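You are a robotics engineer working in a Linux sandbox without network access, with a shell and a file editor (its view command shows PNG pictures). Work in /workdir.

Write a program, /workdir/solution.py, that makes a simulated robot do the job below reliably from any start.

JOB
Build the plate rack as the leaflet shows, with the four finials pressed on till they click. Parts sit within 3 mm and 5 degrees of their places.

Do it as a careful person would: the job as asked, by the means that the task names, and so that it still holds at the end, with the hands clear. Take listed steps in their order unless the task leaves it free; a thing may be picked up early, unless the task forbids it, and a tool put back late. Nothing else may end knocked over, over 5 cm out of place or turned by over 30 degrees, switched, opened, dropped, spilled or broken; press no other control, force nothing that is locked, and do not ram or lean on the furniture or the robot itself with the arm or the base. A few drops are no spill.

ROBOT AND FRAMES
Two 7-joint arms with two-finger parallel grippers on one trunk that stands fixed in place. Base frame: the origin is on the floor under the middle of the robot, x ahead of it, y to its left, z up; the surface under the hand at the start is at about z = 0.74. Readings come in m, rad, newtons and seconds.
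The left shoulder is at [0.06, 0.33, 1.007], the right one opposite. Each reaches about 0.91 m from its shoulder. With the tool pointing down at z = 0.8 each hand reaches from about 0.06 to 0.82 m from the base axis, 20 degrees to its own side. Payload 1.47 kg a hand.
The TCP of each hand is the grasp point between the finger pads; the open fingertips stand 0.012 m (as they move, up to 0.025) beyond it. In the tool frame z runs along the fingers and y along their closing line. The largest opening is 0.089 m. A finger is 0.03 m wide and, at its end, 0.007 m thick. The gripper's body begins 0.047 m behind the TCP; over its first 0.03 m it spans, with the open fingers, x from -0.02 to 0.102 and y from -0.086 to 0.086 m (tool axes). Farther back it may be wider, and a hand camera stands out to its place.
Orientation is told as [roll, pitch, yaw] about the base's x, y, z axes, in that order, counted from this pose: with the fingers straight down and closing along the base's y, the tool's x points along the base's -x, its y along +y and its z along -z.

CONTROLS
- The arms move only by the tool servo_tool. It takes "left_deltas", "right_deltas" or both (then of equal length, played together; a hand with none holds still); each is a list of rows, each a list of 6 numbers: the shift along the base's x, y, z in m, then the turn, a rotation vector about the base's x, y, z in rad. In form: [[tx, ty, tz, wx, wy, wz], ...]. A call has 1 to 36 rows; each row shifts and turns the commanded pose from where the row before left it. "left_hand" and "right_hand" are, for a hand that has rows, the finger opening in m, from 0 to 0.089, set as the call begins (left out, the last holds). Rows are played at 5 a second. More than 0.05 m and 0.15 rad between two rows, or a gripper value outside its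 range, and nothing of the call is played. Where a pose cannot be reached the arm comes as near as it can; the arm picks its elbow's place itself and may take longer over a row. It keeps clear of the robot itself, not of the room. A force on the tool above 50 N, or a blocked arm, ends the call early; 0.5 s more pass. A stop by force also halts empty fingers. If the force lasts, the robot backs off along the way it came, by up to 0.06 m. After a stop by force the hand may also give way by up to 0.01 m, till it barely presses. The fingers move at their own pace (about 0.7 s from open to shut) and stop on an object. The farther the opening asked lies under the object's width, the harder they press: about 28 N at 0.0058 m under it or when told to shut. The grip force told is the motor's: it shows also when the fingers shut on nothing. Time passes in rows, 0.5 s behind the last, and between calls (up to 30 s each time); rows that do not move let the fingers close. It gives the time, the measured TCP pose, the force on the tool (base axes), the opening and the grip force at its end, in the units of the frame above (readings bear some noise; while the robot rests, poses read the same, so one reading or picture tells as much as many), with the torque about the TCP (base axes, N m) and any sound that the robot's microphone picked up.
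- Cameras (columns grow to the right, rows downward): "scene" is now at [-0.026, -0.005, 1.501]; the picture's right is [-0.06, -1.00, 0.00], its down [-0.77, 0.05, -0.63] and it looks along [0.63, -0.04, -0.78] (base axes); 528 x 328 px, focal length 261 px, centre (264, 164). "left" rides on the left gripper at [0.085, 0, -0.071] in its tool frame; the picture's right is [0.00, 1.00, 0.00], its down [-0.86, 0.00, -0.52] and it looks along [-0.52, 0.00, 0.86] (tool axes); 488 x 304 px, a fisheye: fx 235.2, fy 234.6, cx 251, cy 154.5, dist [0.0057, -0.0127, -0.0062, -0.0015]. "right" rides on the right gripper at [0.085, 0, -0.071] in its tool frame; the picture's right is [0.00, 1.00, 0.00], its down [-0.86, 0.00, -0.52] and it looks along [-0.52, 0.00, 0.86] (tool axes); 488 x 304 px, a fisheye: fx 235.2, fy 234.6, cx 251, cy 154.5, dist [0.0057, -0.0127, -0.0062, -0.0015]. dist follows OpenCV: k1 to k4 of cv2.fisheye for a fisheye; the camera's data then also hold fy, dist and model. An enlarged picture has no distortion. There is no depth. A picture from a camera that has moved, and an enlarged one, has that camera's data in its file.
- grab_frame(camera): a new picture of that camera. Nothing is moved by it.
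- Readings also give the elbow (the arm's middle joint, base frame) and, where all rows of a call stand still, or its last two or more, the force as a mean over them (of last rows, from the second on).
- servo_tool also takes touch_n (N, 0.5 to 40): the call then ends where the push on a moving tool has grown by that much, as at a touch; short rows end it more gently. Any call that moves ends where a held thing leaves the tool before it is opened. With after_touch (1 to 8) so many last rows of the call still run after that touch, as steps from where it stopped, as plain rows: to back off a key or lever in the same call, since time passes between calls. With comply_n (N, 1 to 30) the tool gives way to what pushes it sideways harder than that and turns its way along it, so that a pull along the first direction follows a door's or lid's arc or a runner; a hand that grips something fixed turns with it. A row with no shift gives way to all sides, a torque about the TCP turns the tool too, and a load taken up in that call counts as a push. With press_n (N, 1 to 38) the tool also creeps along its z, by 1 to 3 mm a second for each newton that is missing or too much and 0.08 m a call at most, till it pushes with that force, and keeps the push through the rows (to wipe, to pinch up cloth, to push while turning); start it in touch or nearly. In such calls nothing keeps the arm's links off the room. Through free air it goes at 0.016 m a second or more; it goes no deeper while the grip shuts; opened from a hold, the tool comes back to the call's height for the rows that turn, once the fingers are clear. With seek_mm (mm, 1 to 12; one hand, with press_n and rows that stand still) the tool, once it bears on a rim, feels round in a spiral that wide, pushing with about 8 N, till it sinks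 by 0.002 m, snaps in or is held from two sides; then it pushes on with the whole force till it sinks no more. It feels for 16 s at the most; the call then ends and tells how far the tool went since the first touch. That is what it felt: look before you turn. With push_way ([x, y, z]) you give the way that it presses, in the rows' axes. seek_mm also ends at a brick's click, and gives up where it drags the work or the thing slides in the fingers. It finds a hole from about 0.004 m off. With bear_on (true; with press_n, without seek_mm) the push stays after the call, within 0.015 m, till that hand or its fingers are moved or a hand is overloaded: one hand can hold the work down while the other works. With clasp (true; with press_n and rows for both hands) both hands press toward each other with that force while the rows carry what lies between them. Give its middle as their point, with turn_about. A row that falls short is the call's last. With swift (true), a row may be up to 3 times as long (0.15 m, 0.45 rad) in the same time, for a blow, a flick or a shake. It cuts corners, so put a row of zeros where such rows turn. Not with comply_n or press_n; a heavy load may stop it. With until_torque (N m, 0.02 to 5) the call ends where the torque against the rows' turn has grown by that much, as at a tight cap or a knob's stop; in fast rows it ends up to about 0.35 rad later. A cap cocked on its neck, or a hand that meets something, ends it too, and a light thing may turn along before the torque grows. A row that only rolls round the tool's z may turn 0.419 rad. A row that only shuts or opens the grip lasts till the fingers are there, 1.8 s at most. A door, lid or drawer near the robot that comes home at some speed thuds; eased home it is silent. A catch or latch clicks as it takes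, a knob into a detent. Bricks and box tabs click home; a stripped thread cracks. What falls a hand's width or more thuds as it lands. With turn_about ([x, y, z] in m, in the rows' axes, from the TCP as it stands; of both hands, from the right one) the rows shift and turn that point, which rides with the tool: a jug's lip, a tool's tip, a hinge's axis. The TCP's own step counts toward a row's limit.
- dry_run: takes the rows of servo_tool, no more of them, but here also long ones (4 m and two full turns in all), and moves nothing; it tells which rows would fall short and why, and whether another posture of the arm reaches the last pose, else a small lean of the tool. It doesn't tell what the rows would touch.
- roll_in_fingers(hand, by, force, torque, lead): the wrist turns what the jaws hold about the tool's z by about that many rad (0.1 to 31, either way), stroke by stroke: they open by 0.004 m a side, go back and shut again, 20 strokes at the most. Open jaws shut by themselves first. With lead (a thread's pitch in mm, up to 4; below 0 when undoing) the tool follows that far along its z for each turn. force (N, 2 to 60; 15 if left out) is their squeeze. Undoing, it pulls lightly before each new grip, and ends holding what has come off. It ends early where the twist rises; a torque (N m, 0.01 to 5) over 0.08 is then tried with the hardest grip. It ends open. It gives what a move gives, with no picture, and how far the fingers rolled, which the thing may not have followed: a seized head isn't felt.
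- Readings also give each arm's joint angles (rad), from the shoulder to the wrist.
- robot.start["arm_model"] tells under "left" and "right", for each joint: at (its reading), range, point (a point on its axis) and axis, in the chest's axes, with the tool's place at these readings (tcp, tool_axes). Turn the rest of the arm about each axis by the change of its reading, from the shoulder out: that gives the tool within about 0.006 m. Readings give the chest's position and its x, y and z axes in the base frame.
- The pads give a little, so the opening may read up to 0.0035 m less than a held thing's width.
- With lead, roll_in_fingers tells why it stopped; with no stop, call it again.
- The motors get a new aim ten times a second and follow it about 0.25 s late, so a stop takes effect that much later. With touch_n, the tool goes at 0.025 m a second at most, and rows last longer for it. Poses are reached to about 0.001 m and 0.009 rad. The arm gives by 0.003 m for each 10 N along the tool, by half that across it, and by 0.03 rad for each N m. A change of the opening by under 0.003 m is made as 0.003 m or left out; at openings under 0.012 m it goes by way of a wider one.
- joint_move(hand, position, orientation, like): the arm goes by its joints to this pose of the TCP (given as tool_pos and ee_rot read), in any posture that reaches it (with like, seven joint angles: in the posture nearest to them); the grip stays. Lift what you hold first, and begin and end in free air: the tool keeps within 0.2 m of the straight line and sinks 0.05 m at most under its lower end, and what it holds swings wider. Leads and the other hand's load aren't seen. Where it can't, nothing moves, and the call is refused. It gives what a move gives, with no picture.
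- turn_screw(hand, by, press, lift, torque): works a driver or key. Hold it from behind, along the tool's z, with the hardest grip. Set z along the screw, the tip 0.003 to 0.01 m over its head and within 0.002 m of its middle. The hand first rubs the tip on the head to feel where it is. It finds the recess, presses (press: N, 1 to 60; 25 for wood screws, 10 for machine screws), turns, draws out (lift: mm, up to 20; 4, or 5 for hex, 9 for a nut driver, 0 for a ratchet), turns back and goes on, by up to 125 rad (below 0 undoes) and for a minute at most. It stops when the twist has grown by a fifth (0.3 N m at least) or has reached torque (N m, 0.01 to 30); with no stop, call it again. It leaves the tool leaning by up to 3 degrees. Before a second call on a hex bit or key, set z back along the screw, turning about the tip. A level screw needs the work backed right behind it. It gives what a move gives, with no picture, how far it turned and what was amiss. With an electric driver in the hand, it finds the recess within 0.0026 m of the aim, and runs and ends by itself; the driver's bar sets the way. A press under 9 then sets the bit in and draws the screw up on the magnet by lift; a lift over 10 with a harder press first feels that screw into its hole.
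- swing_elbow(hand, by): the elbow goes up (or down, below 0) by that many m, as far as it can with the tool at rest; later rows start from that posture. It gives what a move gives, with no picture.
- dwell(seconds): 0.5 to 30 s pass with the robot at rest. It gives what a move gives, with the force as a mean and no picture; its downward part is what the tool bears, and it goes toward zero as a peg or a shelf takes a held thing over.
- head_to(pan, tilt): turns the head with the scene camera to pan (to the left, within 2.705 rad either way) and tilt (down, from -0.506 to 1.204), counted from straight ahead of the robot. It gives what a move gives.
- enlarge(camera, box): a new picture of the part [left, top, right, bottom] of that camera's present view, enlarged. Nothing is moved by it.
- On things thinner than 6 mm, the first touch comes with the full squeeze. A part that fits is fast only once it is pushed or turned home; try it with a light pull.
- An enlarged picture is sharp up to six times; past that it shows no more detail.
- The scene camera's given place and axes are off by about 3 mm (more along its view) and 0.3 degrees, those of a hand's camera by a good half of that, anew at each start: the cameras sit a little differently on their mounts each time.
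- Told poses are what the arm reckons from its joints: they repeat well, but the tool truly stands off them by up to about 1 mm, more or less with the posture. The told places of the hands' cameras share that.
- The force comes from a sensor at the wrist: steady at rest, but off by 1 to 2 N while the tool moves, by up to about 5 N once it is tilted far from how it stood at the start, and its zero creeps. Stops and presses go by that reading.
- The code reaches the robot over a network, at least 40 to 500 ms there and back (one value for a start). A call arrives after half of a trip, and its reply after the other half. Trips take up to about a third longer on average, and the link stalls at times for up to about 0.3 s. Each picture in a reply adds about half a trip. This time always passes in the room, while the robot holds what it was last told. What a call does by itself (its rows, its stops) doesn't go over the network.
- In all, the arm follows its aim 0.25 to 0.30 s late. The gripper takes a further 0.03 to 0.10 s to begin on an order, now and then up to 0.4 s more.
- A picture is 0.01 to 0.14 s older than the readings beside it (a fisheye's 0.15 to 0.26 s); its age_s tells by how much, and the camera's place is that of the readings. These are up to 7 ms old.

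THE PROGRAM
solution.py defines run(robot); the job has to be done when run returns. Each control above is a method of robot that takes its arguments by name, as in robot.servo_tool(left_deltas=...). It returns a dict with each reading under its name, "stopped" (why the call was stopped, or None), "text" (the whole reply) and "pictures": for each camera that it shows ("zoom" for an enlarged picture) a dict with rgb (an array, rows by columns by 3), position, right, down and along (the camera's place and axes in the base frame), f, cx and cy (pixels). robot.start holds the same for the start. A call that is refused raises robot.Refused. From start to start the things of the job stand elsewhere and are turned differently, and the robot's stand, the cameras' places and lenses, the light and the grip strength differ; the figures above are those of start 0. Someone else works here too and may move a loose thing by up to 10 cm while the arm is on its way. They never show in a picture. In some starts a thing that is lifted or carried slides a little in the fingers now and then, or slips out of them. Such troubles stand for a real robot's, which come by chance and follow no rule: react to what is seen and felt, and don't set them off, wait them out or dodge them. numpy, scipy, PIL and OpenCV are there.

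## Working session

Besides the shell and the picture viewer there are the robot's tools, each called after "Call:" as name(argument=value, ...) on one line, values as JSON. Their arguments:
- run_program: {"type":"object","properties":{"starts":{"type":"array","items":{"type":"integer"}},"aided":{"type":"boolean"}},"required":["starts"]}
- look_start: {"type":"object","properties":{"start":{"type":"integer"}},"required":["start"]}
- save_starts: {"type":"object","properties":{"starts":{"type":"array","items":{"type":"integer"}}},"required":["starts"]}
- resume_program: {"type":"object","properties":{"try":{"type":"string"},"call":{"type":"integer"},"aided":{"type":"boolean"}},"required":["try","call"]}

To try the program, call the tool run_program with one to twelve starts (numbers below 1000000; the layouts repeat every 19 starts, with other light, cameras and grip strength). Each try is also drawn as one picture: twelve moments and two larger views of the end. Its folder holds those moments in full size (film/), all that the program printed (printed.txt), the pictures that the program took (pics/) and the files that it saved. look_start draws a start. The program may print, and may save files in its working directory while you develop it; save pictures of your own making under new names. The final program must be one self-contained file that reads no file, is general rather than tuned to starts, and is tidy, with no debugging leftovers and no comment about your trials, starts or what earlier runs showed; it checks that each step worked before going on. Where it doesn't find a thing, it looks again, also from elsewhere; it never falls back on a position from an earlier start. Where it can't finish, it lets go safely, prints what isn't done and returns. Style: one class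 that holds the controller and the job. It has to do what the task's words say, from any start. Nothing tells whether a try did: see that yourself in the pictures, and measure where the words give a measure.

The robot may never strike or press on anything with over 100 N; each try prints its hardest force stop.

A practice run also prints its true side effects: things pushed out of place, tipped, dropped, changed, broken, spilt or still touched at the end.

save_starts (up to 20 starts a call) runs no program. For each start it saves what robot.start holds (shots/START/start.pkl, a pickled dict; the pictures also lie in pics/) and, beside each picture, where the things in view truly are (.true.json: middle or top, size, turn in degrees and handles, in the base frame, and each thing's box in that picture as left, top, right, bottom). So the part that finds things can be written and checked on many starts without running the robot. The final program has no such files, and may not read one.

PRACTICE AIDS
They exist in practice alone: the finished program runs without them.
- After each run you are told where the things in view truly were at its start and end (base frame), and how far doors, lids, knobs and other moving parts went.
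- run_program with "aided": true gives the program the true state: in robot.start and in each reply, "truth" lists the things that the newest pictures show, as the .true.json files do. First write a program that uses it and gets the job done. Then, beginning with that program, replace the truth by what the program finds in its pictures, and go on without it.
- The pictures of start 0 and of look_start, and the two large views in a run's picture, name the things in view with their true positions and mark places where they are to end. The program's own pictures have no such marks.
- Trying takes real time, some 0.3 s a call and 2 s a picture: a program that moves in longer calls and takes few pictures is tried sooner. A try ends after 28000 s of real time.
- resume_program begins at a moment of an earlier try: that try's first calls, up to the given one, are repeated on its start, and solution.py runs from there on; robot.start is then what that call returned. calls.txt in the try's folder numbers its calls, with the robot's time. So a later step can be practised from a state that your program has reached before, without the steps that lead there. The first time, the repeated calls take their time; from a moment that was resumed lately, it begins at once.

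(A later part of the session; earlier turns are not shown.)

```bash
cd /workdir && cat src/d_find.py
```

```text
    # ------------------------------------------------------------------ finding things

    def all_of(self, *kinds, state=None):
        return [thing for thing in self.things if thing.kind in kinds and state in (None, thing.state)]

    def forget(self, thing):
        self.things = [other for other in self.things if other is not thing]

    @staticmethod
    def tints(rgb):
        """Redness, yellowness and brightness, on a log scale."""
        logs = np.log(rgb + 6)
        return np.stack([logs[..., 0] - logs[..., 1], logs[..., 1] - logs[..., 2], logs.mean(-1)], -1)

    def top_view(self, views):
        """The views of one camera position laid onto the table, sorted into colours."""
        level = self.table + 0.02
        grid = np.stack(np.broadcast_arrays(MAP_X[:, None], MAP_Y, level), -1)
        rgb, seen = np.zeros(grid.shape, np.float32), np.zeros(grid.shape[:2], bool)
        for view in sorted(views, key=lambda view: view.f):
            pixels = project(view, grid)[0]
            inside = ((pixels > 1) & (pixels < np.array(view.rgb.shape[1::-1]) - 2)).all(-1)
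            rgb[inside] = sample(view.rgb, pixels)[inside]
            seen |= inside
        top = SimpleNamespace(views=views, eye=views[0].pose[:3, 3], level=level)
        seen &= ~self.shadow(top, views[0].screens)
        tints = self.tints(rgb)
        camera = views[0].camera
        if camera not in self.palette:
            middle = tints[seen & (abs(grid[..., 0] - 0.6) < 0.25) & (abs(grid[..., 1]) < 0.5)]
            green = middle[:, 0] < np.percentile(middle[:, 0], 10) + 0.04
            self.palette[camera] = [np.median(middle[green], 0), 0.175]
        table, wood_redness = self.palette[camera]
        red, yellow, light = np.moveaxis((tints - table) / (wood_redness, wood_redness, 1), -1, 0)
        top.seen = seen
        top.table = seen & (red < 0.35) & (abs(yellow) < 0.3)
        top.paper = seen & (red > 0.3) & (red < 0.75) & (yellow < 0) & (light > 0.1)
        top.orange = seen & (red > 1.1) & (yellow > 0.6)
        top.wood = seen & (red > 0.72) & (red < 1.35) & (yellow < 0.5) & (light > 0.1)
        top.walnut = seen & (red > 1.25) & (yellow < 0.75) & (light < 0.2)
        return top

    @staticmethod
    def along_sight(top, points, level):
        """Where the lines of sight to these points cross a level."""
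        return top.eye + (points - top.eye) * ((level - top.eye[2]) / (points[..., 2:] - top.eye[2]))

    def shadow(self, top, bodies):
        """The cells of the top view that these solids cover."""
        mask = np.zeros((len(MAP_X), len(MAP_Y)), np.uint8)
        for frame, half, is_round in bodies:
            points = corners((frame, half + 0.002, is_round))
            points[:, 2] = np.minimum(points[:, 2], top.eye[2] - 0.01)
            cells = (self.along_sight(top, points, top.level)[:, 1::-1] - (MAP_Y[0], MAP_X[0])) / CELL
            cv2.fillConvexPoly(mask, cv2.convexHull(np.round(cells).astype(np.int32)), 1)
        return mask > 0

    def unexplained(self, top, mask):
        """The part of a mask that lies over the table and that no known thing covers."""
        known = [solid for thing in self.things for solid in solids(thing.kind, thing.pose)]
        return mask & ~self.shadow(top, known) & (MAP_X[:, None] > self.table_edge + 0.01)

    def best_overlay(self, top, mask, weigh, radius, yaws, level):
        """The score and pose at which a pattern of weights covers the most of a mask."""
        steps = np.arange(-round(radius / CELL), round(radius / CELL) + 1) * CELL
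        x, y = np.meshgrid(steps, steps, indexing='ij')
        best = (-1.0, None)
        for yaw in yaws:
            weights = weigh(x * np.cos(yaw) + y * np.sin(yaw), y * np.cos(yaw) - x * np.sin(yaw))
            weights = (weights / weights[weights > 0].sum()).astype(np.float32)
            score = cv2.filter2D(mask.astype(np.float32), -1, weights, borderType=cv2.BORDER_CONSTANT)
            row, column = np.unravel_index(score.argmax(), score.shape)
            if score[row, column] > best[0]:
                spot = self.along_sight(top, np.array([MAP_X[row], MAP_Y[column], top.level]), level)
                best = (score[row, column], upright(spot, yaw))
        return best

    def find_board(self, top, kind, mask, level, yaws=np.radians(np.arange(0, 180, 3))):
        """The pose of the best match for a board whose top lies at that level, or None."""
        (long, wide, thick), holes, _ = BOARDS[kind]

        def weigh(x, y):
            outside = np.maximum(abs(x) - long / 2, abs(y) - wide / 2)
            weights = np.where(outside < 0, 1.0, -0.7 * (outside < 0.012))
            for hole_x, hole_y in holes:
                weights[np.hypot(x - hole_x, y - hole_y) < BORE] = -1
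            return weights

        score, frame = self.best_overlay(top, self.unexplained(top, mask), weigh,
                                         np.hypot(long, wide) / 2 + 0.015, yaws, level)
        return raised(frame, -thick) if score > 0.25 else None

    def adopt(self, views, guesses, sigma, need):
        """Fits each guess (a list of things) and keeps the best one if it is really there."""
        known, best = self.things, None
        for things in guesses:
            self.things = known + things
            group = self.group(things, sigma)
            self.fit(views, [group])
            if group.quality > (best.quality if best else need):
                best = group
        self.things = known + (best.things if best else [])
        return best

    def find_base(self, top):
        frame = self.find_board(top, 'base', top.wood, self.table + 0.022)
        if frame is not None:
            frame = upright(frame[:3, 3], wrap(yaw_of(frame) - np.pi / 2, np.pi) + np.pi / 2)
            found = self.adopt(top.views, [[thing_at('base', frame, 'built')]],
                               (0.004, 0.004, FIXED, FIXED, FIXED, 0.03), 0.45)
            self.base = found and found.things[0]

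    def find_holder(self, top):
        """Finds the peg holder, full of pegs, and which way round it stands."""
        frame = self.find_board(top, 'holder', top.orange, self.table + 0.013)
        if frame is not None:
            frames = [upright((*frame[:2, 3], self.table), yaw_of(frame) + flip) for flip in (0, np.pi)]
            guesses = [[thing_at('holder', frame, 'fixed')]
                       + [thing_at(kind, frame @ pose(spot), 'stored') for kind, spot in POCKETS]
                       for frame in frames]
            self.adopt(top.views, guesses, (0.008, 0.012, FIXED, FIXED, FIXED, 0.03), 0.3)

    def find_battens(self, top):
        def weigh(x, y):
            outside = np.maximum(abs(x) - 0.113, abs(abs(y) - 0.084) - 0.008)
            return np.where(outside < 0, 1.0, -0.3 * (outside < 0.02))

        score, frame = self.best_overlay(top, self.unexplained(top, top.orange), weigh, 0.17,
                                         np.radians(np.arange(0, 180, 5)), self.table + 0.01)
        if score > 0.05:
            pair = [thing_at('batten', frame @ pose((0, y, -0.01)), 'fixed') for y in (-0.084, 0.084)]
            self.adopt(top.views, [pair], (0.012, 0.003, FIXED, FIXED, FIXED, 0.01), 0.0)

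    def find_leaflet(self, top):
        """The leaflet is only an obstacle: a sheet that leans back from its lower edge."""
        def weigh(x, y):
            return np.where((abs(x) < 0.217) & (y > 0) & (y < 0.03), 1.0,
                            -1.0 * ((abs(x) < 0.25) & (abs(y) < 0.03)))

        score, frame = self.best_overlay(top, top.paper & (MAP_X[:, None] > 0.55), weigh, 0.26,
                                         np.radians(np.arange(-130, -49, 3)), self.table)
        if score > 0.2:
            self.things.append(thing_at('leaflet', frame @ pose(rotation=turn([-0.55, 0, 0])), 'fixed'))

    def find_bar(self, top, kind):
        """Finds a rail or a strip, which may lie on the battens, off them, or askew on one."""
        mask = top.wood if kind == 'rail' else top.walnut
        frame = self.find_board(top, kind, mask, self.table + 0.008 + BOARDS[kind][0][2])
        if frame is None:
            return None
        middle = pose(BOARDS[kind][0][2] / 2 * UP)
        guesses = [[thing_at(kind, frame @ middle @ pose(rotation=turn([roll, 0, 0])) @ inverse(middle))]
                   for roll in (0, -0.7, 0.7)]
        return self.adopt(top.views, guesses, (0.005, 0.003, 0.003, 0.15, 0.03, 0.025), 0.4)

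    def blobs(self, top, mask, smallest, largest):
        """The patches of a mask with an area in that range, each as points on the map's level."""
        mask = cv2.morphologyEx(self.unexplained(top, mask).astype(np.uint8), cv2.MORPH_OPEN,
                                np.ones((3, 3), np.uint8))
        count, labels, stats, _ = cv2.connectedComponentsWithStats(mask)
        for label in np.argsort(-stats[1:, cv2.CC_STAT_AREA]) + 1:
            if smallest < stats[label, cv2.CC_STAT_AREA] * CELL ** 2 < largest:
                rows, columns = np.nonzero(labels == label)
                yield np.c_[MAP_X[rows], MAP_Y[columns], np.full(len(rows), top.level)]

    def find_finials(self, top):
        for blob in self.blobs(top, top.walnut | top.orange, 0.00012, 0.002):
            spot = self.along_sight(top, blob.mean(0), self.table + 0.014)
            if len(self.all_of('finial')) < 4:
                self.adopt(top.views, [[thing_at('finial', raised(pose(spot), -0.014))]],
                           (0.006, 0.006, FIXED, FIXED, FIXED, FIXED), 0.55)

    def find_missing(self, top):
        """Looks in a top view for everything that the model lacks."""
        if self.base is None:
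            self.find_base(top)
        if not self.all_of('leaflet'):
            self.find_leaflet(top)
        if not self.all_of('holder'):
            self.find_holder(top)
        for kind in ('rail', 'strip'):
            while len(self.all_of(kind)) < 2 and self.find_bar(top, kind):
                pass
        if not self.all_of('batten'):
            self.find_battens(top)
        self.find_finials(top)

    def map_table(self, top):
        """Notes the table's near edge and where it is bare."""
        table = cv2.morphologyEx(top.table.astype(np.uint8), cv2.MORPH_CLOSE, np.ones((13, 13), np.uint8))
        row = (table[:, abs(MAP_Y) < 0.15].mean(1) > 0.7).argmax()
        self.table_edge = self.along_sight(top, np.array([MAP_X[row], 0, top.level]), self.table)[0] + 0.015
        self.bare = cv2.distanceTransform(table, cv2.DIST_L2, 3) * CELL

    def survey(self):
        """Looks over the whole table with the head camera, both arms aside."""
        self.use(None)
        self.lens['scene'] = self.robot.grab_frame(camera='scene')['pictures']['scene']
        views = [self.view_of('scene', self.lens['scene'])]
        for near, far in ((0.3, 0.62), (0.56, 0.98)):
            for middle in (0.42, 0.0, -0.42):
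                views.append(self.look('scene', [(x, middle + y, self.table)
                                                 for x in (near, far) for y in (-0.23, 0.23)]))
        top = self.top_view(views)
        top.views = views[1:]
        self.map_table(top)
        self.check_known(top.views)
        self.find_missing(top)

    def rack(self):
        return [self.base] + [thing for thing in self.things
                              if thing.state == 'built' and thing is not self.base]

    def rack_group(self, doubt=0.002):
        return self.group(self.rack(), (doubt, doubt, FIXED, FIXED, FIXED, 5 * doubt))

    def loose_group(self, part):
        """A loose part with the freedom that its way of lying leaves it."""
        if part.kind in BOARDS:
            return self.group([part], (0.006, 0.003, 0.006, 0.08, 0.03, 0.015))
        if part.state == 'stored':
            return self.group([part], (0.0015, 0.0015, 0.0003, 0.008, 0.008, FIXED))
        return self.group([part], (0.004, 0.004, FIXED, FIXED, FIXED, FIXED))

    def refit(self, views, group, need=0.5):
        """Fits a group anew. Returns if it is there, or None if too little of it is in view."""
        poses = [thing.pose for thing in group.things]
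        self.fit(views, [group])
        if group.count >= 20 and group.quality > need:
            return True
        for thing, frame in zip(group.things, poses):
            thing.pose = frame
        return False if group.count >= 20 else None

    def check_known(self, views):
        """Refits what the model holds, and forgets the loose things that are no longer there."""
        for holder in self.all_of('holder'):
            pegs = self.all_of('post', 'dowel', state='stored')
            self.refit(views, self.group([holder] + pegs, (0.004, 0.004, FIXED, FIXED, FIXED, 0.01)))
        if self.all_of('batten'):
            self.refit(views, self.group(self.all_of('batten'), (0.004, 0.004, FIXED, FIXED, FIXED, 0.01)))
        if self.base and not self.refit(views, self.rack_group(0.005)):
            self.forget(self.base)
            self.base = None
        for part in self.all_of(*SLOTS, state='loose'):
            if self.refit(views, self.loose_group(part), 0.65) is False:
                self.forget(part)
```

```bash
cd /workdir && cat src/e_plan.py
```

```text
    # ------------------------------------------------------------------ planning

    def hand_skin(self, opening):
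        """Points on the hand in the tool's frame, and the room that each should be given."""
        key = round(opening, 3)
        if key not in self.skins:
            patches = [skin(solid, step) for solid, step in zip(
                hand_solids(np.eye(4), key), (0.006, 0.006, 0.01, 0.01, 0.013, 0.013, 0.02))]
            room = [np.full(len(patch), 0.005 * (k > 3)) for k, patch in enumerate(patches)]
            self.skins[key] = np.concatenate(patches), np.concatenate(room)
        return self.skins[key]

    def gap(self, points, room=0.0, skip=()):
        """The least distance from these points to any known thing, up to 0.06."""
        least = 0.06
        low, high = points.min(0) - least, points.max(0) + least
        for thing in self.things:
            if not any(thing is other for other in skip):
                for solid in solids(thing.kind, thing.pose):
                    extent = abs(solid[0][:3, :3]) @ solid[1]
                    if ((solid[0][:3, 3] + extent > low) & (solid[0][:3, 3] - extent < high)).all():
                        least = min(least, (distance(points, solid) - room).min())
        return least

    def clearance(self, tool, opening, skip=()):
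        """The hand's distance from the things on the table; below zero if it meets the table."""
        points, room = self.hand_skin(opening)
        points = apply(tool, points)
        above = (points[:, 2] - room).min() - self.table + 0.001
        return above if above < 0 else self.gap(points, room, skip)

    @staticmethod
    def part_skin(kind, frame):
        return np.concatenate([skin(solid, 0.01) for solid in solids(kind, frame)])

    @staticmethod
    def drawn_in(hand, tool):
        """The pose, brought toward the shoulder until the arm reaches it."""
        tool = tool.copy()
        while stretch(hand, tool) > 0.638:
            away = tool[:3, 3] - SHOULDER[hand]
            tool[:3, 3] -= 0.005 * away / length(away)
        return tool

    def travel(self, hand, goal, grip=None):
        """Takes the hand to a pose, by the lowest way over everything in between."""
        start, opening = self.aim[hand], self.opening(hand) if grip is None else grip
        load = self.held if self.held is not None and self.held.hand == hand else None
        carried = self.part_skin(load.kind, load.grip) if load else None

        def room(tool):
            least = self.clearance(tool, opening, [load])
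            return min(least, self.gap(apply(tool, carried), skip=[load])) if load else least

        def is_clear(tool):
            need = [at_end + 0.5 * length(tool[:2, 3] - end[:2, 3])
                    + 0.05 * abs(heading_of(tool) - heading_of(end)) for end, at_end in ends]
            return room(tool) > min(0.02, *need) - 0.001

        ends = [(end, room(end)) for end in (start, goal)]
        for level in min(start[2, 3], goal[2, 3]) + np.arange(0, 0.36, 0.015):
            way = [start, *(self.drawn_in(hand, raised(end, level - end[2, 3]))
                            for end in (start, goal) if level > end[2, 3]), goal]
            if all(is_clear(tool) for a, b in zip(way, way[1:]) for tool in between(a, b, 0.015)):
                return self.glide(hand, *way[1:], grip=grip)
        raise RuntimeError(f'there is no free way for the {hand} hand')

    @staticmethod
    def spins(hand, kind, frame):
        """The frames that describe the same placing of a part, each with a cost."""
        if kind in BOARDS:
            return [(frame, 0.0), (frame @ upright((0, 0, 0), np.pi), 0.0)]
        return [(frame @ upright((0, 0, 0), bearing(hand, frame) + off - yaw_of(frame)), 0.25 * abs(off))
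                for off in (0, -0.4, 0.4, -0.8, 0.8, -1.2, 1.2, -1.6, 1.6)]

    def stance(self, hand, part, frame, grip, lift, gaps):
        """The best way to stand the hand on a part at that pose: (cost, tool, opening) or None."""
        best = None
        for spun, cost in self.spins(hand, part.kind, frame):
            tool = spun @ grip
            poses = tool, raised(tool, lift)
            cost += 8 * max(0.0, *(stretch(hand, p) - 0.605 for p in poses))
            cost += 0.3 * max(0.0, abs(heading_of(tool) - bearing(hand, tool)) - 1.3)
            if not all(reachable(hand, p) for p in poses):
                continue
            for gap in gaps:
                narrow = cost + 40 * (gaps[0] - gap)
                if best and narrow >= best[0]:
                    break
                opening = WIDTH[part.kind] + 2 * gap
                free = self.clearance(tool, opening, [part])
                total = narrow + 120 * max(0.0, 0.005 - free)
                if free > 0.0005 and not (best and total >= best[0]):
                    best = (total, tool, opening)
        return best

    def plan(self, part, goal, entry, hands=SIDE):
        """Chooses a hand and a grip with which a part can be taken and brought to a goal."""
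        best = None
        source = self.levelled(part)
        for (grip, cost), hand in itertools.product(sorted(grips(part.kind), key=lambda g: g[1]), hands):
            cost += 0.05 * (hand != self.working)
            if best and cost >= best.cost:
                continue
            take = self.stance(hand, part, source, grip, 0.05, (0.01, 0.006, 0.003))
            if take is None or (best and cost + take[0] >= best.cost):
                continue
            early = 0.019 if part.kind == 'dowel' else 0.005
            give = self.stance(hand, part, raised(goal, early), grip, entry + 0.012 - early, (0.004,))
            if give and not (best and cost + take[0] + give[0] >= best.cost):
                best = SimpleNamespace(cost=cost + take[0] + give[0], hand=hand, opening=take[2],
                                       take=inverse(source) @ take[1], heading=heading_of(give[1]))
        return best

    @staticmethod
    def roll_of(bar):
        return np.arctan2(bar.pose[2, 1], bar.pose[2, 2])

    def levelled(self, part):
        """A part's pose for gripping: that of a bar without its roll, resting as low as it does."""
        if part.kind not in BOARDS:
            return part.pose
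        (_, wide, thick), roll = BOARDS[part.kind][0], self.roll_of(part)
        under = (wide * abs(np.sin(roll)) + thick * abs(np.cos(roll))) / 2
        frame = part.pose @ pose(thick / 2 * UP, turn([-roll, 0, 0])) @ pose(-under * UP)
        return raised(frame, max(0.0, self.table - frame[2, 3]))

    def bare_around(self, frame):
        """How far from a place the table was seen to be bare."""
        row, column = np.round((frame[:2, 3] - (MAP_X[0], MAP_Y[0])) / CELL).astype(int)
        return self.bare[row, column]

    def free_spot(self, part):
        """A place on the table to set a part down, from where it can be taken to the rack."""
        yaws = (0.0, np.pi / 2) if part.kind in BOARDS else (0.0,)
        spots = [upright((x, y, self.table), yaw) for x in np.arange(self.table_edge + 0.06, 0.7, 0.03)
                 for y in np.arange(-0.57, 0.58, 0.03) for yaw in yaws]
        spots.sort(key=lambda spot: length(spot[:2, 3] - part.pose[:2, 3])
                   + 0.1 * (part.kind in BOARDS) * abs(wrap(yaw_of(spot) - yaw_of(part.pose), np.pi)))

        def is_free(spot):
            points = self.part_skin(part.kind, spot)
            return (self.bare_around(spot) > 0.03 and points[:, 0].min() > self.table_edge + 0.02
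                    and self.gap(points, skip=[part]) > 0.045 and not self.in_the_way(part, spot, 0.05))

        for spot in itertools.islice(filter(is_free, spots), 40):
            plan = self.plan(part, spot, 0.03)
            if plan and self.usable(part, spot):
                return spot, plan
        raise RuntimeError(f'there is no free place for a {part.kind}')

    def sweep(self, site):
        """The base's poses on its way to a site."""
        shift = site[:3, 3] - self.base.pose[:3, 3]
        return [pose(share * shift) @ self.base.pose
                for share in np.linspace(0, 1, 2 + int(length(shift) / 0.02))]

    def in_the_way(self, thing, frame, margin, site=None):
        """Whether the base would come too near to a thing at that pose on its way to the site."""
        points = self.part_skin(thing.kind, frame)
        gaps = [distance(points, solids('base', step)[0]).min()
                for step in self.sweep(self.site if site is None else site)]
        return min(gaps) < min(margin, gaps[0] - 0.002) or (thing.state == 'loose' and gaps[-1] < margin)

    def usable(self, part, frame):
        """Whether a part at that pose could be taken to each of its slots once the rack stands."""
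        known, was = self.things, part.pose
        earlier = list(SLOTS)[:list(SLOTS).index(part.kind)]
        self.things = [thing for thing in known if thing.state != 'built' and thing.kind not in earlier]
        self.things += [thing_at(kind, self.site @ pose(slot)) for kind in earlier for slot in SLOTS[kind]]
        self.things.append(thing_at('base', self.site))
        part.pose = frame
        plans = [self.plan(part, self.site @ pose(slot), ENTRY[part.kind]) for slot in SLOTS[part.kind]]
        self.things, part.pose = known, was
        good = sum(plan is not None and plan.cost < 1.6 for plan in plans)
        return good >= 2

    def choose_site(self):
        """The nearest place for the base at which the hands reach the whole rack with ease."""
        def strain(site):
            ends = apply(site, SLOTS['post'])[:, :2]
            reach = {hand: length(ends - SHOULDER[hand][:2]) for hand in SIDE}
            middles = apply(site, [(-0.05, y, 0) for y in ROWS])[:, :2]
            over = [reach['left'].max() - 0.765, np.minimum(*reach.values()).max() - 0.68,
                    length(middles - SHOULDER['right'][:2]).max() - 0.675]
            return length(site[:2, 3] - self.base.pose[:2, 3]) + 5 * np.maximum(over, 0).sum()

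        steps = np.arange(-0.3, 0.301, 0.015)
        sites = sorted((pose((x, y, 0)) @ self.base.pose for x in steps for y in steps), key=strain)
        best = (np.inf, self.base.pose)
        for site in sites:
            cost = strain(site)
            if cost > best[0]:
                break
            if corners(solids('base', site)[0])[:, 0].min() < self.table_edge + 0.03:
                continue
            for thing in self.things:
                if thing.state in ('fixed', 'loose') and cost < best[0]:
                    price = {'finial': 0.04, 'rail': 0.15, 'strip': 0.15}.get(thing.kind, np.inf)
                    cost += price if self.in_the_way(thing, thing.pose, 0.018, site) else 0
                    if thing.kind in ('rail', 'strip'):
                        near = distance(self.part_skin(thing.kind, thing.pose), solids('base', site)[0])
                        cost += 2 * max(0.0, 0.065 - np.median(near))
            best = min(best, (cost, site), key=lambda pair: pair[0])
        return best[1]
```

```bash
cd /workdir && cat src/f_job.py src/z_dev.py; cat tr.sh rep.py build.py
```

```text
    # ------------------------------------------------------------------ getting ready

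    def vantage(self, hand, point, off, tilts, away=0.28):
        """A tool pose from which the hand's camera looks at a point, or None."""
        for tilt in tilts:
            tool = pose((0, 0, 0), tool_axes(bearing(hand, pose(point)) + off, tilt))
            eye = tool @ self.eye[hand]
            tool[:3, 3] = point - away * eye[:3, 2] - eye[:3, 3]
            if reachable(hand, tool) and self.clearance(tool, 0.089) > 0.025:
                return tool
        return None

    def calibrate(self):
        """Measures how the three cameras sit, from views of the base out of several directions."""
        base = self.base
        views = [self.look_at('scene', [base])]
        found = self.group([base], (0.004, 0.004, FIXED, FIXED, FIXED, 0.02))
        matches = self.fit(views, [found])
        for hand in ('right', 'left'):
            for offs in ((-1.0, -0.7, -0.4), (0.0,), (1.0, 0.7, 0.4)):
                tools = (self.vantage(hand, apply(base.pose, 0.022 * UP), off, np.arange(0.1, 1.2, 0.1))
                         for off in offs)
                tool = next((tool for tool in tools if tool is not None), None)
                if tool is None:
                    continue
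                self.use(hand)
                self.travel(hand, tool, grip=0.089)
                view = self.look_at(hand, [base])
                found = self.group([base], (0.005, 0.005, 0.003, 0.005, 0.005, 0.01))
                seen = self.fit([view], [found])
                if found.quality < 0.6 or length(base.pose[:3, 3] - found.start[:3, 3]) > 0.015:
                    base.pose = found.start
                    raise RuntimeError('the base is not where it was seen')
                self.learn_colours(view)
                matches += seen
        base.pose = upright((*base.pose[:2, 3], TABLE), yaw_of(base.pose))
        found = self.group([base], (0.02, 0.02, 0.002, FIXED, FIXED, 0.05))
        mounts = dict(self.mount)
        for match in matches:
            match.group, match.trust = found, match.trust * (abs(match.miss) < 1.2) * 0.02
            match.view.pose = match.view.told @ twist(mounts[match.view.camera])
        for _ in range(4):
            self.adjust(matches, [found], mounts, MOUNT_DOUBT, np.inf)
        self.mount = mounts
        self.things = [raised_thing for raised_thing in self.things if raised_thing is base]
        self.table = base.pose[2, 3]

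    def learn_colours(self, view):
        """Notes how the table and the base's wood look to a hand's camera."""
        tints = self.tints(view.rgb)
        spots = [(x, y, 0.022) for x in PITCHES for y in (-0.02, 0, 0.02)]
        wood = np.median(sample(tints, project(view, apply(self.base.pose, [spots]))[0])[0], 0)
        lit = tints[tints[..., 2] > wood[2] - 1.0]
        table = np.median(lit[lit[:, 0] < np.percentile(lit[:, 0], 15) + 0.03], 0)
        self.palette.setdefault(view.camera, [table, wood[0] - table[0]])

    def make_room(self):
        """Slides the base to where both hands reach it, after clearing its way."""
        self.site = self.choose_site()
        for part in self.all_of('rail', 'strip', 'finial', state='loose'):
            if self.in_the_way(part, part.pose, 0.018) or (
                    part.kind == 'finial' and not self.usable(part, part.pose)):
                self.shift_aside(part)
        for _ in range(4):
            if length(self.site[:2, 3] - self.base.pose[:2, 3]) < 0.012:
                self.site = self.base.pose
                return
            self.slide_base(self.site[:3, 3] - self.base.pose[:3, 3])
        raise RuntimeError('the base does not slide to its site')

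    def slide_base(self, shift):
        """Presses the fingertips on the middle of the base and draws it along."""
        opening, middle = 0.089, apply(self.base.pose, 0.022 * UP)
        for tilt, hand in itertools.product(np.arange(0, 0.9, 0.15), sorted(
                SIDE, key=lambda hand: length(middle - SHOULDER[hand]))):
            axes = tool_axes(bearing(hand, self.base.pose), tilt)
            down = pose(middle - axes @ (-0.013 * (tilt > 0), 0, fingertip(opening)), axes)
            if all(reachable(hand, tool) and self.clearance(tool, opening, [self.base]) > 0.008
                   for tool in (down, raised(down, 0.06), pose(shift) @ down)):
                break
        else:
            raise RuntimeError('no hand reaches the base')
        self.use(hand)
        self.travel(hand, raised(down, 0.06), grip=opening)
        if not self.refit([self.look_at(hand, [self.base])], self.rack_group(0.004)):
            raise RuntimeError('the base is not where it was seen')
        free = self.force(hand)
        if abs(self.feel(hand, (raised(down, 0.008), 0.005), (raised(down, -0.006), 0.002)) - 0.006) > 0.004:
            raise RuntimeError('the fingers did not meet the base')
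        for _ in range(3):
            missing = 22 - (self.force(hand) - free)[2]
            if missing > 3:
                self.move(hand, (raised(self.aim[hand], -0.00028 * missing), 0.003))
        self.move(hand, (pose(shift) @ self.aim[hand], 0.007))
        self.move(hand, (raised(self.aim[hand], 0.012), 0.004))
        self.base.pose = pose(shift) @ self.base.pose
        self.glide(hand, raised(self.aim[hand], 0.06))
        views = [self.look_at(camera, [self.base], 0.03) for camera in (hand, 'scene')]
        if not self.refit(views, self.rack_group(0.012)):
            raise RuntimeError('the base did not follow the fingers')

    # ------------------------------------------------------------------ handling parts

    def pick(self, part, goal, entry, plan):
        """Checks a part from close by, takes it and lifts it. Returns the plan that was used."""
        for _ in range(3):
            hand, planned = plan.hand, self.levelled(part) @ plan.take
            self.use(hand)
            self.travel(hand, raised(planned, 0.05), grip=plan.opening)
            self.check_part(hand, part)
            take = self.levelled(part) @ plan.take
            if (length(untwist(inverse(planned) @ take) * (1, 1, 1, .1, .1, .1)) < 0.006
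                    and self.clearance(take, plan.opening, [part]) > 0):
                break
            plan = self.plan(part, goal, entry)
            if plan is None:
                raise RuntimeError(f'a {part.kind} cannot be taken where it lies')
        else:
            raise RuntimeError(f'a {part.kind} does not hold still')
        self.move(hand, (raised(take, 0.04), 0.01))
        if self.feel(hand, (raised(take, 0.006), 0.005), (take, 0.002), force=3.5) > 0.003:
            raise RuntimeError(f'the fingers met something on their way to a {part.kind}')
        if self.now['stopped']:
            self.move(hand, (raised(self.aim[hand], 0.0015), 0.002))
        self.set_grip(hand, 0.0)
        if abs(self.opening(hand) - WIDTH[part.kind]) > 0.005:
            self.set_grip(hand, plan.opening)
            raise RuntimeError(f'the fingers did not close on a {part.kind}')
        part.grip, part.hand, part.origin = self.centred(part, hand), hand, (part.pose, part.state)
        self.held, part.state = part, 'held'
        self.glide(hand, raised(self.aim[hand], 0.035), pace=0.012)
        return plan

    def check_part(self, hand, part):
        """Measures a loose part from above, and the bars beside it."""
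        views = [self.look_at(hand, [part], 0.03)]
        if part.kind in BOARDS:
            views.append(self.look_at('scene', [part], 0.03))
        if not self.refit(views, self.loose_group(part)):
            self.forget(part)
            raise RuntimeError(f'a {part.kind} is not where it was seen')

    def centred(self, part, hand):
        """A part's pose in the tool's frame once the jaws have closed on it."""
        grip = inverse(self.tool(hand)) @ part.pose
        axis = grip[:3, 0 if part.kind in BOARDS else 2]
        square = Rotation.align_vectors([axis * (1, 0, 1)], [axis])[0].as_matrix()
        pads = pose(fingertip(WIDTH[part.kind]) * UP)
        grip = pads @ pose(rotation=square) @ inverse(pads) @ grip
        return pose((0, -solids(part.kind, grip)[0][0][1, 3], 0)) @ grip

    def set_down(self, goal, heading, state='loose'):
        """Stands the held part on the table, or in the holder, and takes the hand off it."""
        part = self.held
        hand, down = part.hand, self.tool_for(goal @ inverse(self.levelled(part)) @ part.pose, heading)
        self.travel(hand, raised(down, 0.025))
        self.feel(hand, (raised(down, 0.008), 0.005), (raised(down, -0.006), 0.002), force=3.0)
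        self.let_go(hand, WIDTH[part.kind] + 0.016)
        part.pose, part.state = upright((*part.pose[:2, 3], goal[2, 3]), yaw_of(part.pose)), state
        self.glide(hand, raised(self.aim[hand], 0.05), pace=0.012)
        self.check_part(hand, part)

    def shift_aside(self, part):
        spot, plan = self.free_spot(part)
        self.set_down(spot, self.pick(part, spot, 0.03, plan).heading)

    def tool_for(self, goal, heading):
        """The tool pose that puts the held part at a goal, heading about that way."""
        tool = goal @ inverse(self.held.grip)
        swing = heading - heading_of(tool)
        if self.held.kind in BOARDS:
            swing = np.pi * round(swing / np.pi)
        middle = solids(self.held.kind, goal)[0][0][:3, 3]
        return upright(middle, swing) @ pose(-middle) @ tool

    def measure_hold(self):
        """Fits the held part and the rack in the same pictures."""
        part, hand = self.held, self.held.hand
        if part.kind in BOARDS:
            close = self.look_at(hand, [part])
        else:
            close = self.look(hand, corners((part.pose, np.array([0.06, 0.06, 0.001]), True)))
        views = [close, self.look_at('scene', self.rack() + [part], 0.0)]
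        pads = self.tool(hand) @ pose((fingertip(WIDTH[part.kind]) - 0.005) * UP)
        for slide, swing, doubt in ((0.0015, 0.025, 0.0015), (0.006, 0.15, 0.006)):
            poses = [(thing, thing.pose) for thing in self.things]
            groups = [self.rack_group(doubt),
                      self.group([part], (slide, 0.0004, slide, 0.004, swing, 0.004), pads)]
            self.fit(views, groups)
            if min(group.quality for group in groups) > 0.5:
                part.grip = inverse(self.tool(hand)) @ part.pose
                return
            for thing, frame in poses:
                thing.pose = frame
        raise RuntimeError(f'the {part.kind} in the hand and the rack cannot be made out')

    def align(self, slot, heading):
        """Holds the part just over its slot. Returns the tool pose that seats it."""
        part, hand = self.held, self.held.hand
        above = ENTRY[part.kind] + 0.009
        self.travel(hand, raised(self.tool_for(self.base.pose @ pose(slot), heading), above + 0.005))
        for _ in range(5):
            self.measure_hold()
            seated = self.tool_for(self.base.pose @ pose(slot), heading)
            off = untwist(inverse(self.tool(hand)) @ raised(seated, self.tool(hand)[2, 3] - seated[2, 3]))
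            if not reachable(hand, raised(seated, above)):
                raise RuntimeError(f'the {part.kind} sits too far askew in the hand')
            self.glide(hand, raised(seated, above), pace=0.01)
            if length(off[:3]) < 0.004 and length(off[3:]) < 0.03:
                foot = self.base.pose @ pose(slot)
                return pose(foot[:3, 3] - part.pose[:3, 3]) @ self.tool(hand)
        raise RuntimeError(f'the {part.kind} does not come to rest over its place')

    def insert(self, slot, heading):
        """Lowers the held part into its slot and lets it go there."""
        part, hand = self.held, self.held.hand
        release = WIDTH[part.kind] + 0.009
        for _ in range(4):
            seated = self.align(slot, heading)
            seated[:3, :3] = self.aim[hand][:3, :3]
            early = next(lift for lift in np.arange(0, 0.06, 0.0005)
                         if self.clearance(raised(seated, lift), WIDTH[part.kind], [part]) > 0.0012)
            goal, entry = raised(seated, early or -0.003), ENTRY[part.kind]
            legs = [(raised(seated, entry + 0.005), 0.004), (raised(seated, entry - 0.005), 0.002)]
            legs += [(raised(goal, 0.007), 0.005)] * int(entry - early > 0.016) + [(goal, 0.002)]
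            self.feel(hand, *legs, force=5.0)
            short = self.tool(hand)[2, 3] - seated[2, 3] - early
            if part.kind == 'finial' and short < entry - 0.002:
                self.press(hand, 0.0)
                break
            if short < 0.003:
                break
            self.glide(hand, raised(self.aim[hand], entry + 0.009 - short - early), pace=0.008)
        else:
            raise RuntimeError(f'the {part.kind} does not go into its place')
        self.let_go(hand, release)
        part.pose, part.state, part.slot = self.base.pose @ pose(slot), 'built', slot
        self.glide(hand, raised(self.aim[hand], 0.045), pace=0.012)

    def press(self, hand, free):
        for _ in range(10):
            self.move(hand, (raised(self.aim[hand], -0.002), 0.002))
            print(self.now['text'][:150], self.now.keys())
            if 'click' in self.now['text'] or self.force(hand)[2] > 40:
                break
        self.move(hand, (raised(self.aim[hand], 0.00028 * (self.force(hand)[2] - 3)), 0.003))

    # ------------------------------------------------------------------ the job

    def open_slots(self, kind):
        filled = [part.slot for part in self.all_of(kind, state='built')]
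        return [slot for slot in SLOTS[kind] if slot not in filled]

    def add_part(self, kind):
        """Takes the handiest part of a kind to one of its open slots."""
        parts = [part for part in self.all_of(kind) if part.state != 'built']
        if not parts:
            raise RuntimeError(f'no {kind} is to be seen')
        slots = sorted(self.open_slots(kind), key=lambda slot: (-slot[1], slot[0]))
        if kind in ('post', 'dowel'):
            parts = sorted(parts, key=lambda part: part.pose[0, 3] + 0.2 * part.pose[1, 3])[:1]
        if kind != 'finial':
            slots = sorted(slots, key=lambda slot: slot[1])[:1]
        flat = [part for part in parts if kind not in BOARDS or abs(self.roll_of(part)) < 0.2]
        choices = [(self.plan(part, self.base.pose @ pose(slot), ENTRY[kind]), part, slot)
                   for part in flat for slot in slots]
        choices = [choice for choice in choices if choice[0]]
        if not choices:
            return self.shift_aside(parts[0])
        plan, part, slot = min(choices, key=lambda choice: choice[0].cost)
        plan = self.pick(part, self.base.pose @ pose(slot), ENTRY[kind], plan)
        self.insert(slot, plan.heading)

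    def recover(self):
        """Frees the working hand after a failed step, and looks at the table anew."""
        hand = self.working
        if hand is not None:
            self.aim[hand] = self.tool(hand)
            if self.held is not None:
                frame, state = self.held.origin
                self.set_down(frame, bearing(hand, frame), state)
            self.glide(hand, self.drawn_in(hand, raised(self.aim[hand], 0.05)), pace=0.012)
        self.survey()

    def persist(self, step, tries=4):
        """Does a step; if it fails, recovers and does it again."""
        for attempt in range(tries):
            try:
                if attempt:
                    self.recover()
                return step()
            except RuntimeError as trouble:
                print(f'Trouble: {trouble}.')
                if attempt == tries - 1:
                    raise

    def build(self):
        self.unfold()
        self.survey()
        self.persist(self.calibrate)
        self.survey()
        self.persist(self.make_room)
        for kind in SLOTS:
            while self.open_slots(kind):
                self.persist(lambda: self.add_part(kind))
        self.use(None)


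def run(robot):
    RackBuilder(robot).build()


# ---- development tracing (not part of the final program)
import time as _time, traceback as _tb, os as _os, pickle as _pk
np.set_printoptions(precision=4, suppress=True, linewidth=200)
_log = open('trace.txt', 'w', buffering=1)
_depth = [0]
_npic = [0]
def _f(a):
    if isinstance(a, SimpleNamespace):
        if hasattr(a, 'kind'): return f"{a.kind}@{_f(a.pose)}"
        if hasattr(a, 'take'): return f"plan({a.hand} c={a.cost:.2f} o={a.opening:.3f} take={_f(a.take)} h={a.heading:.2f})"
        return 'ns'
    if isinstance(a, np.ndarray) and a.shape == (4, 4):
        p = ' '.join(f'{x:.4f}' for x in a[:3, 3])
        if a[2, 2] < -0.05: return f"[{p} h{np.degrees(heading_of(a)):.1f} t{np.degrees(np.arccos(min(1,-a[2,2]))):.1f}]"
        return f"[{p} y{np.degrees(yaw_of(a)):.1f} l{np.degrees(lean_of(a)):.1f}]"
    if isinstance(a, (float, np.floating)): return f'{a:.4f}'
    if isinstance(a, (tuple, list)): return '(' + ','.join(map(_f, a)) + ')'
    return str(a) if isinstance(a, (str, int, np.ndarray, type(None))) else type(a).__name__
def _say(s): _log.write('  ' * _depth[0] + s + '\n')
def _trace(name):
    old = getattr(RackBuilder, name)
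    def new(self, *a, **k):
        _say(f"{name} {' '.join(map(_f, a))} t={self.now['time']:.0f}")
        _depth[0] += 1
        try: r = old(self, *a, **k)
        finally: _depth[0] -= 1
        if r is not None: _say(f'  ={_f(r)}')
        if name in ('survey', 'calibrate'):
            _say('  things ' + ' '.join(_f(t) for t in self.things if t.state == 'loose' or t.kind in ('base', 'holder')))
        if name == 'calibrate': _say(f"  table {self.table:.4f} mounts { {c: (m * 1000).round(1).tolist() for c, m in self.mount.items()} }")
        return r
    setattr(RackBuilder, name, new)
for _n in _TRACE:
    if hasattr(RackBuilder, _n): _trace(_n)
_call = RackBuilder.call
_ncall = [0]
def _call2(self, control, **k):
    r = _call(self, control, **k)
    h = 'left' if 'left_deltas' in k else 'right' if 'right_deltas' in k else None
    if h:
        extra = [l for l in r['text'].split('\n') if any(w in l for w in ('reach', 'click', 'thud', 'ound'))]
        _say(f"#{_ncall[0]} {h[0]} n{len(k[h + '_deltas'])} {'T%.1f' % k['touch_n'] if 'touch_n' in k else ''} {_f(self.tool(h))} F{self.force(h)} o{self.opening(h)} {(r['stopped'] or '').replace('stopped in row','STOP').replace(' hand): the force on the tool changed by as much as was asked','touch').split(';')[0]} {' '.join(extra)[:200]}")
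    return r
RackBuilder.call = _call2
_fit = RackBuilder.fit
def _fit2(self, views, groups, *a, **k):
    ms = _fit(self, views, groups, *a, **k)
    tag = ''
    if len(views) <= 3:
        ims = []
        for v in views:
            im = np.clip(v.rgb, 0, 255).astype(np.uint8).copy()
            for m in ms:
                if m.view is v:
                    for u, ok in zip(project(v, apply(m.group.frame, m.local))[0], m.trust * (abs(m.miss) < 1.2)):
                        cv2.circle(im, (int(u[0] * 16), int(u[1] * 16)), 14, (0, 0, 255) if ok > 0.5 else (255, 0, 0), -1, cv2.LINE_AA, 4)
            ims.append(np.pad(im, ((0, 488 - im.shape[0]), (0, 0), (0, 0))))
        _npic[0] += 1; tag = f'ov{_npic[0]:03d}'
        cv2.imwrite(tag + '.jpg', np.hstack(ims)[..., ::-1], [cv2.IMWRITE_JPEG_QUALITY, 88])
    _say(f"fit {tag} " + ' | '.join(f"{g.things[0].kind} q{g.quality:.2f} n{g.count} d{(untwist(inverse(g.start) @ g.frame) * 1000).round(1)}" for g in groups))
    return ms
RackBuilder.fit = _fit2
class _Robot:
    def __init__(s, r): s._r = r; s.start = r.start; s.Refused = r.Refused
    def __getattr__(s, n):
        f = getattr(s._r, n)
        def g(**k):
            _ncall[0] += 1
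            r = f(**k)
            return r
        return g
_run = run
def run(robot):
    t = _time.time()
    try: _run(_Robot(robot))
    except Exception:
        _say(_tb.format_exc()); print(_tb.format_exc()[-500:])
    print('real', round(_time.time() - t), 'cpu', round(_time.process_time()))
#!/bin/bash
# tr.sh run [start-pattern] [nlines]
f=$(ls -d runs/$1*|tail -1)/trace.txt
grep -v "^ *fit  " $f | grep -v "^ *=plan" | sed -E 's/^ +/ /' | awk -v p="$2" 'p==""||$0~p{s=1} s' | cut -c1-${4:-170} | head -${3:-60}
def rep(f,*pairs):
    p=f'/workdir/src/{f}.py'; s=open(p).read()
    for a,b in zip(pairs[::2],pairs[1::2]):
        assert s.count(a)==1,(f,s.count(a),a)
        s=s.replace(a,b)
    open(p,'w').write(s)
def cut(f,start,end,new):
    p=f'/workdir/src/{f}.py'; s=open(p).read()
    a=s.index(start); b=s.index(end,a+1) if end else len(s)
    open(p,'w').write(s[:a]+new+s[b:])
import sys
s=''.join(open(f'src/{n}.py').read() for n in ('a_head','b_ctrl','c_fit','d_find','e_plan','f_job'))
if len(sys.argv)>1:
    s+="\n_TRACE='survey calibrate make_room choose_site slide_base pick set_down shift_aside free_spot align insert press add_part recover check_part settle inspect scout erect verify'.split()\n"+open('src/z_dev.py').read()
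    for f in sys.argv[2:]: s+=open(f).read()
open('solution.py','w').write(s)
compile(s,'solution.py','exec')
```

Call:
run_program(starts=[8])

```text
start 8: the program ran to its end; ended at 788 s after 435 calls; force stops 0; side effects: pr strip2 is still touched; picture: runs/011_start8/film.png
truly, at the start (base frame, m): plate rack base middle [0.634, 0.025, 0.751], turned -96.0 degrees; corner post middle [0.603, 0.369, 0.818], turned -90.0 degrees; corner post middle [0.603, 0.323, 0.818], turned -90.0 degrees; corner post middle [0.603, 0.277, 0.818], turned -90.0 degrees; corner post middle [0.603, 0.231, 0.818], turned -90.0 degrees; dowel middle [0.555, 0.369, 0.804], turned -90.0 degrees; dowel middle [0.555, 0.323, 0.804], turned -90.0 degrees; dowel middle [0.555, 0.277, 0.804], turned -90.0 degrees; dowel middle [0.555, 0.231, 0.804], turned -90.0 degrees; dowel middle [0.507, 0.369, 0.804], turned -90.0 degrees; dowel middle [0.507, 0.323, 0.804], turned -90.0 degrees; dowel middle [0.507, 0.277, 0.804], turned -90.0 degrees; dowel middle [0.507, 0.231, 0.804], turned -90.0 degrees; drilled top rail middle [0.584, -0.216, 0.76], turned -6.0 degrees; walnut cap strip middle [0.612, -0.335, 0.756], turned 3.0 degrees; drilled top rail middle [0.615, -0.281, 0.76], turned 0.0 degrees
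truly, at the end (base frame, m): plate rack base middle [0.596, -0.023, 0.751], turned -107.0 degrees; corner post middle [0.601, 0.159, 0.806], turned -114.0 degrees; corner post middle [0.527, -0.08, 0.814], turned -131.0 degrees; corner post middle [0.695, 0.13, 0.806], turned -98.0 degrees; corner post middle [0.622, -0.109, 0.814], turned -118.0 degrees; dowel middle [0.586, 0.111, 0.805], turned -112.0 degrees; dowel middle [0.572, 0.064, 0.82], turned -116.0 degrees; dowel middle [0.556, 0.016, 0.805], turned -117.0 degrees; dowel middle [0.541, -0.032, 0.805], turned -121.0 degrees; dowel middle [0.681, 0.083, 0.818], turned -118.0 degrees; dowel middle [0.666, 0.034, 0.805], turned -115.0 degrees; dowel middle [0.652, -0.014, 0.805], turned -119.0 degrees; dowel middle [0.637, -0.061, 0.805], turned -121.0 degrees; drilled top rail middle [0.564, 0.04, 0.851], turned 73.0 degrees; walnut cap strip middle [0.659, 0.011, 0.876], turned 73.0 degrees; drilled top rail middle [0.659, 0.011, 0.851], turned 73.0 degrees
Trouble: the strip does not go into its place.
Trouble: the strip does not go into its place.
Trouble: the strip does not go into its place.
Trouble: the strip does not go into its place.
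~~~~^^^^^^
  File "solution.py", line 1497, in new
    try: r = old(self, *a, **k)
             ~~~^^^^^^^^^^^^^^^
  File "solution.py", line 1430, in add_part
    self.insert(slot, plan.heading)
    ~~~~~~~~~~~^^^^^^^^^^^^^^^^^^^^
  File "solution.py", line 1497, in new
    try: r = old(self, *a, **k)
             ~~~^^^^^^^^^^^^^^^
  File "solution.py", line 1393, in insert
    raise RuntimeError(f'the {part.kind} does not go into its place')
RuntimeError: the strip does not go into its place

real 951 cpu 59
```

View /workdir/runs/011_start8/film.png

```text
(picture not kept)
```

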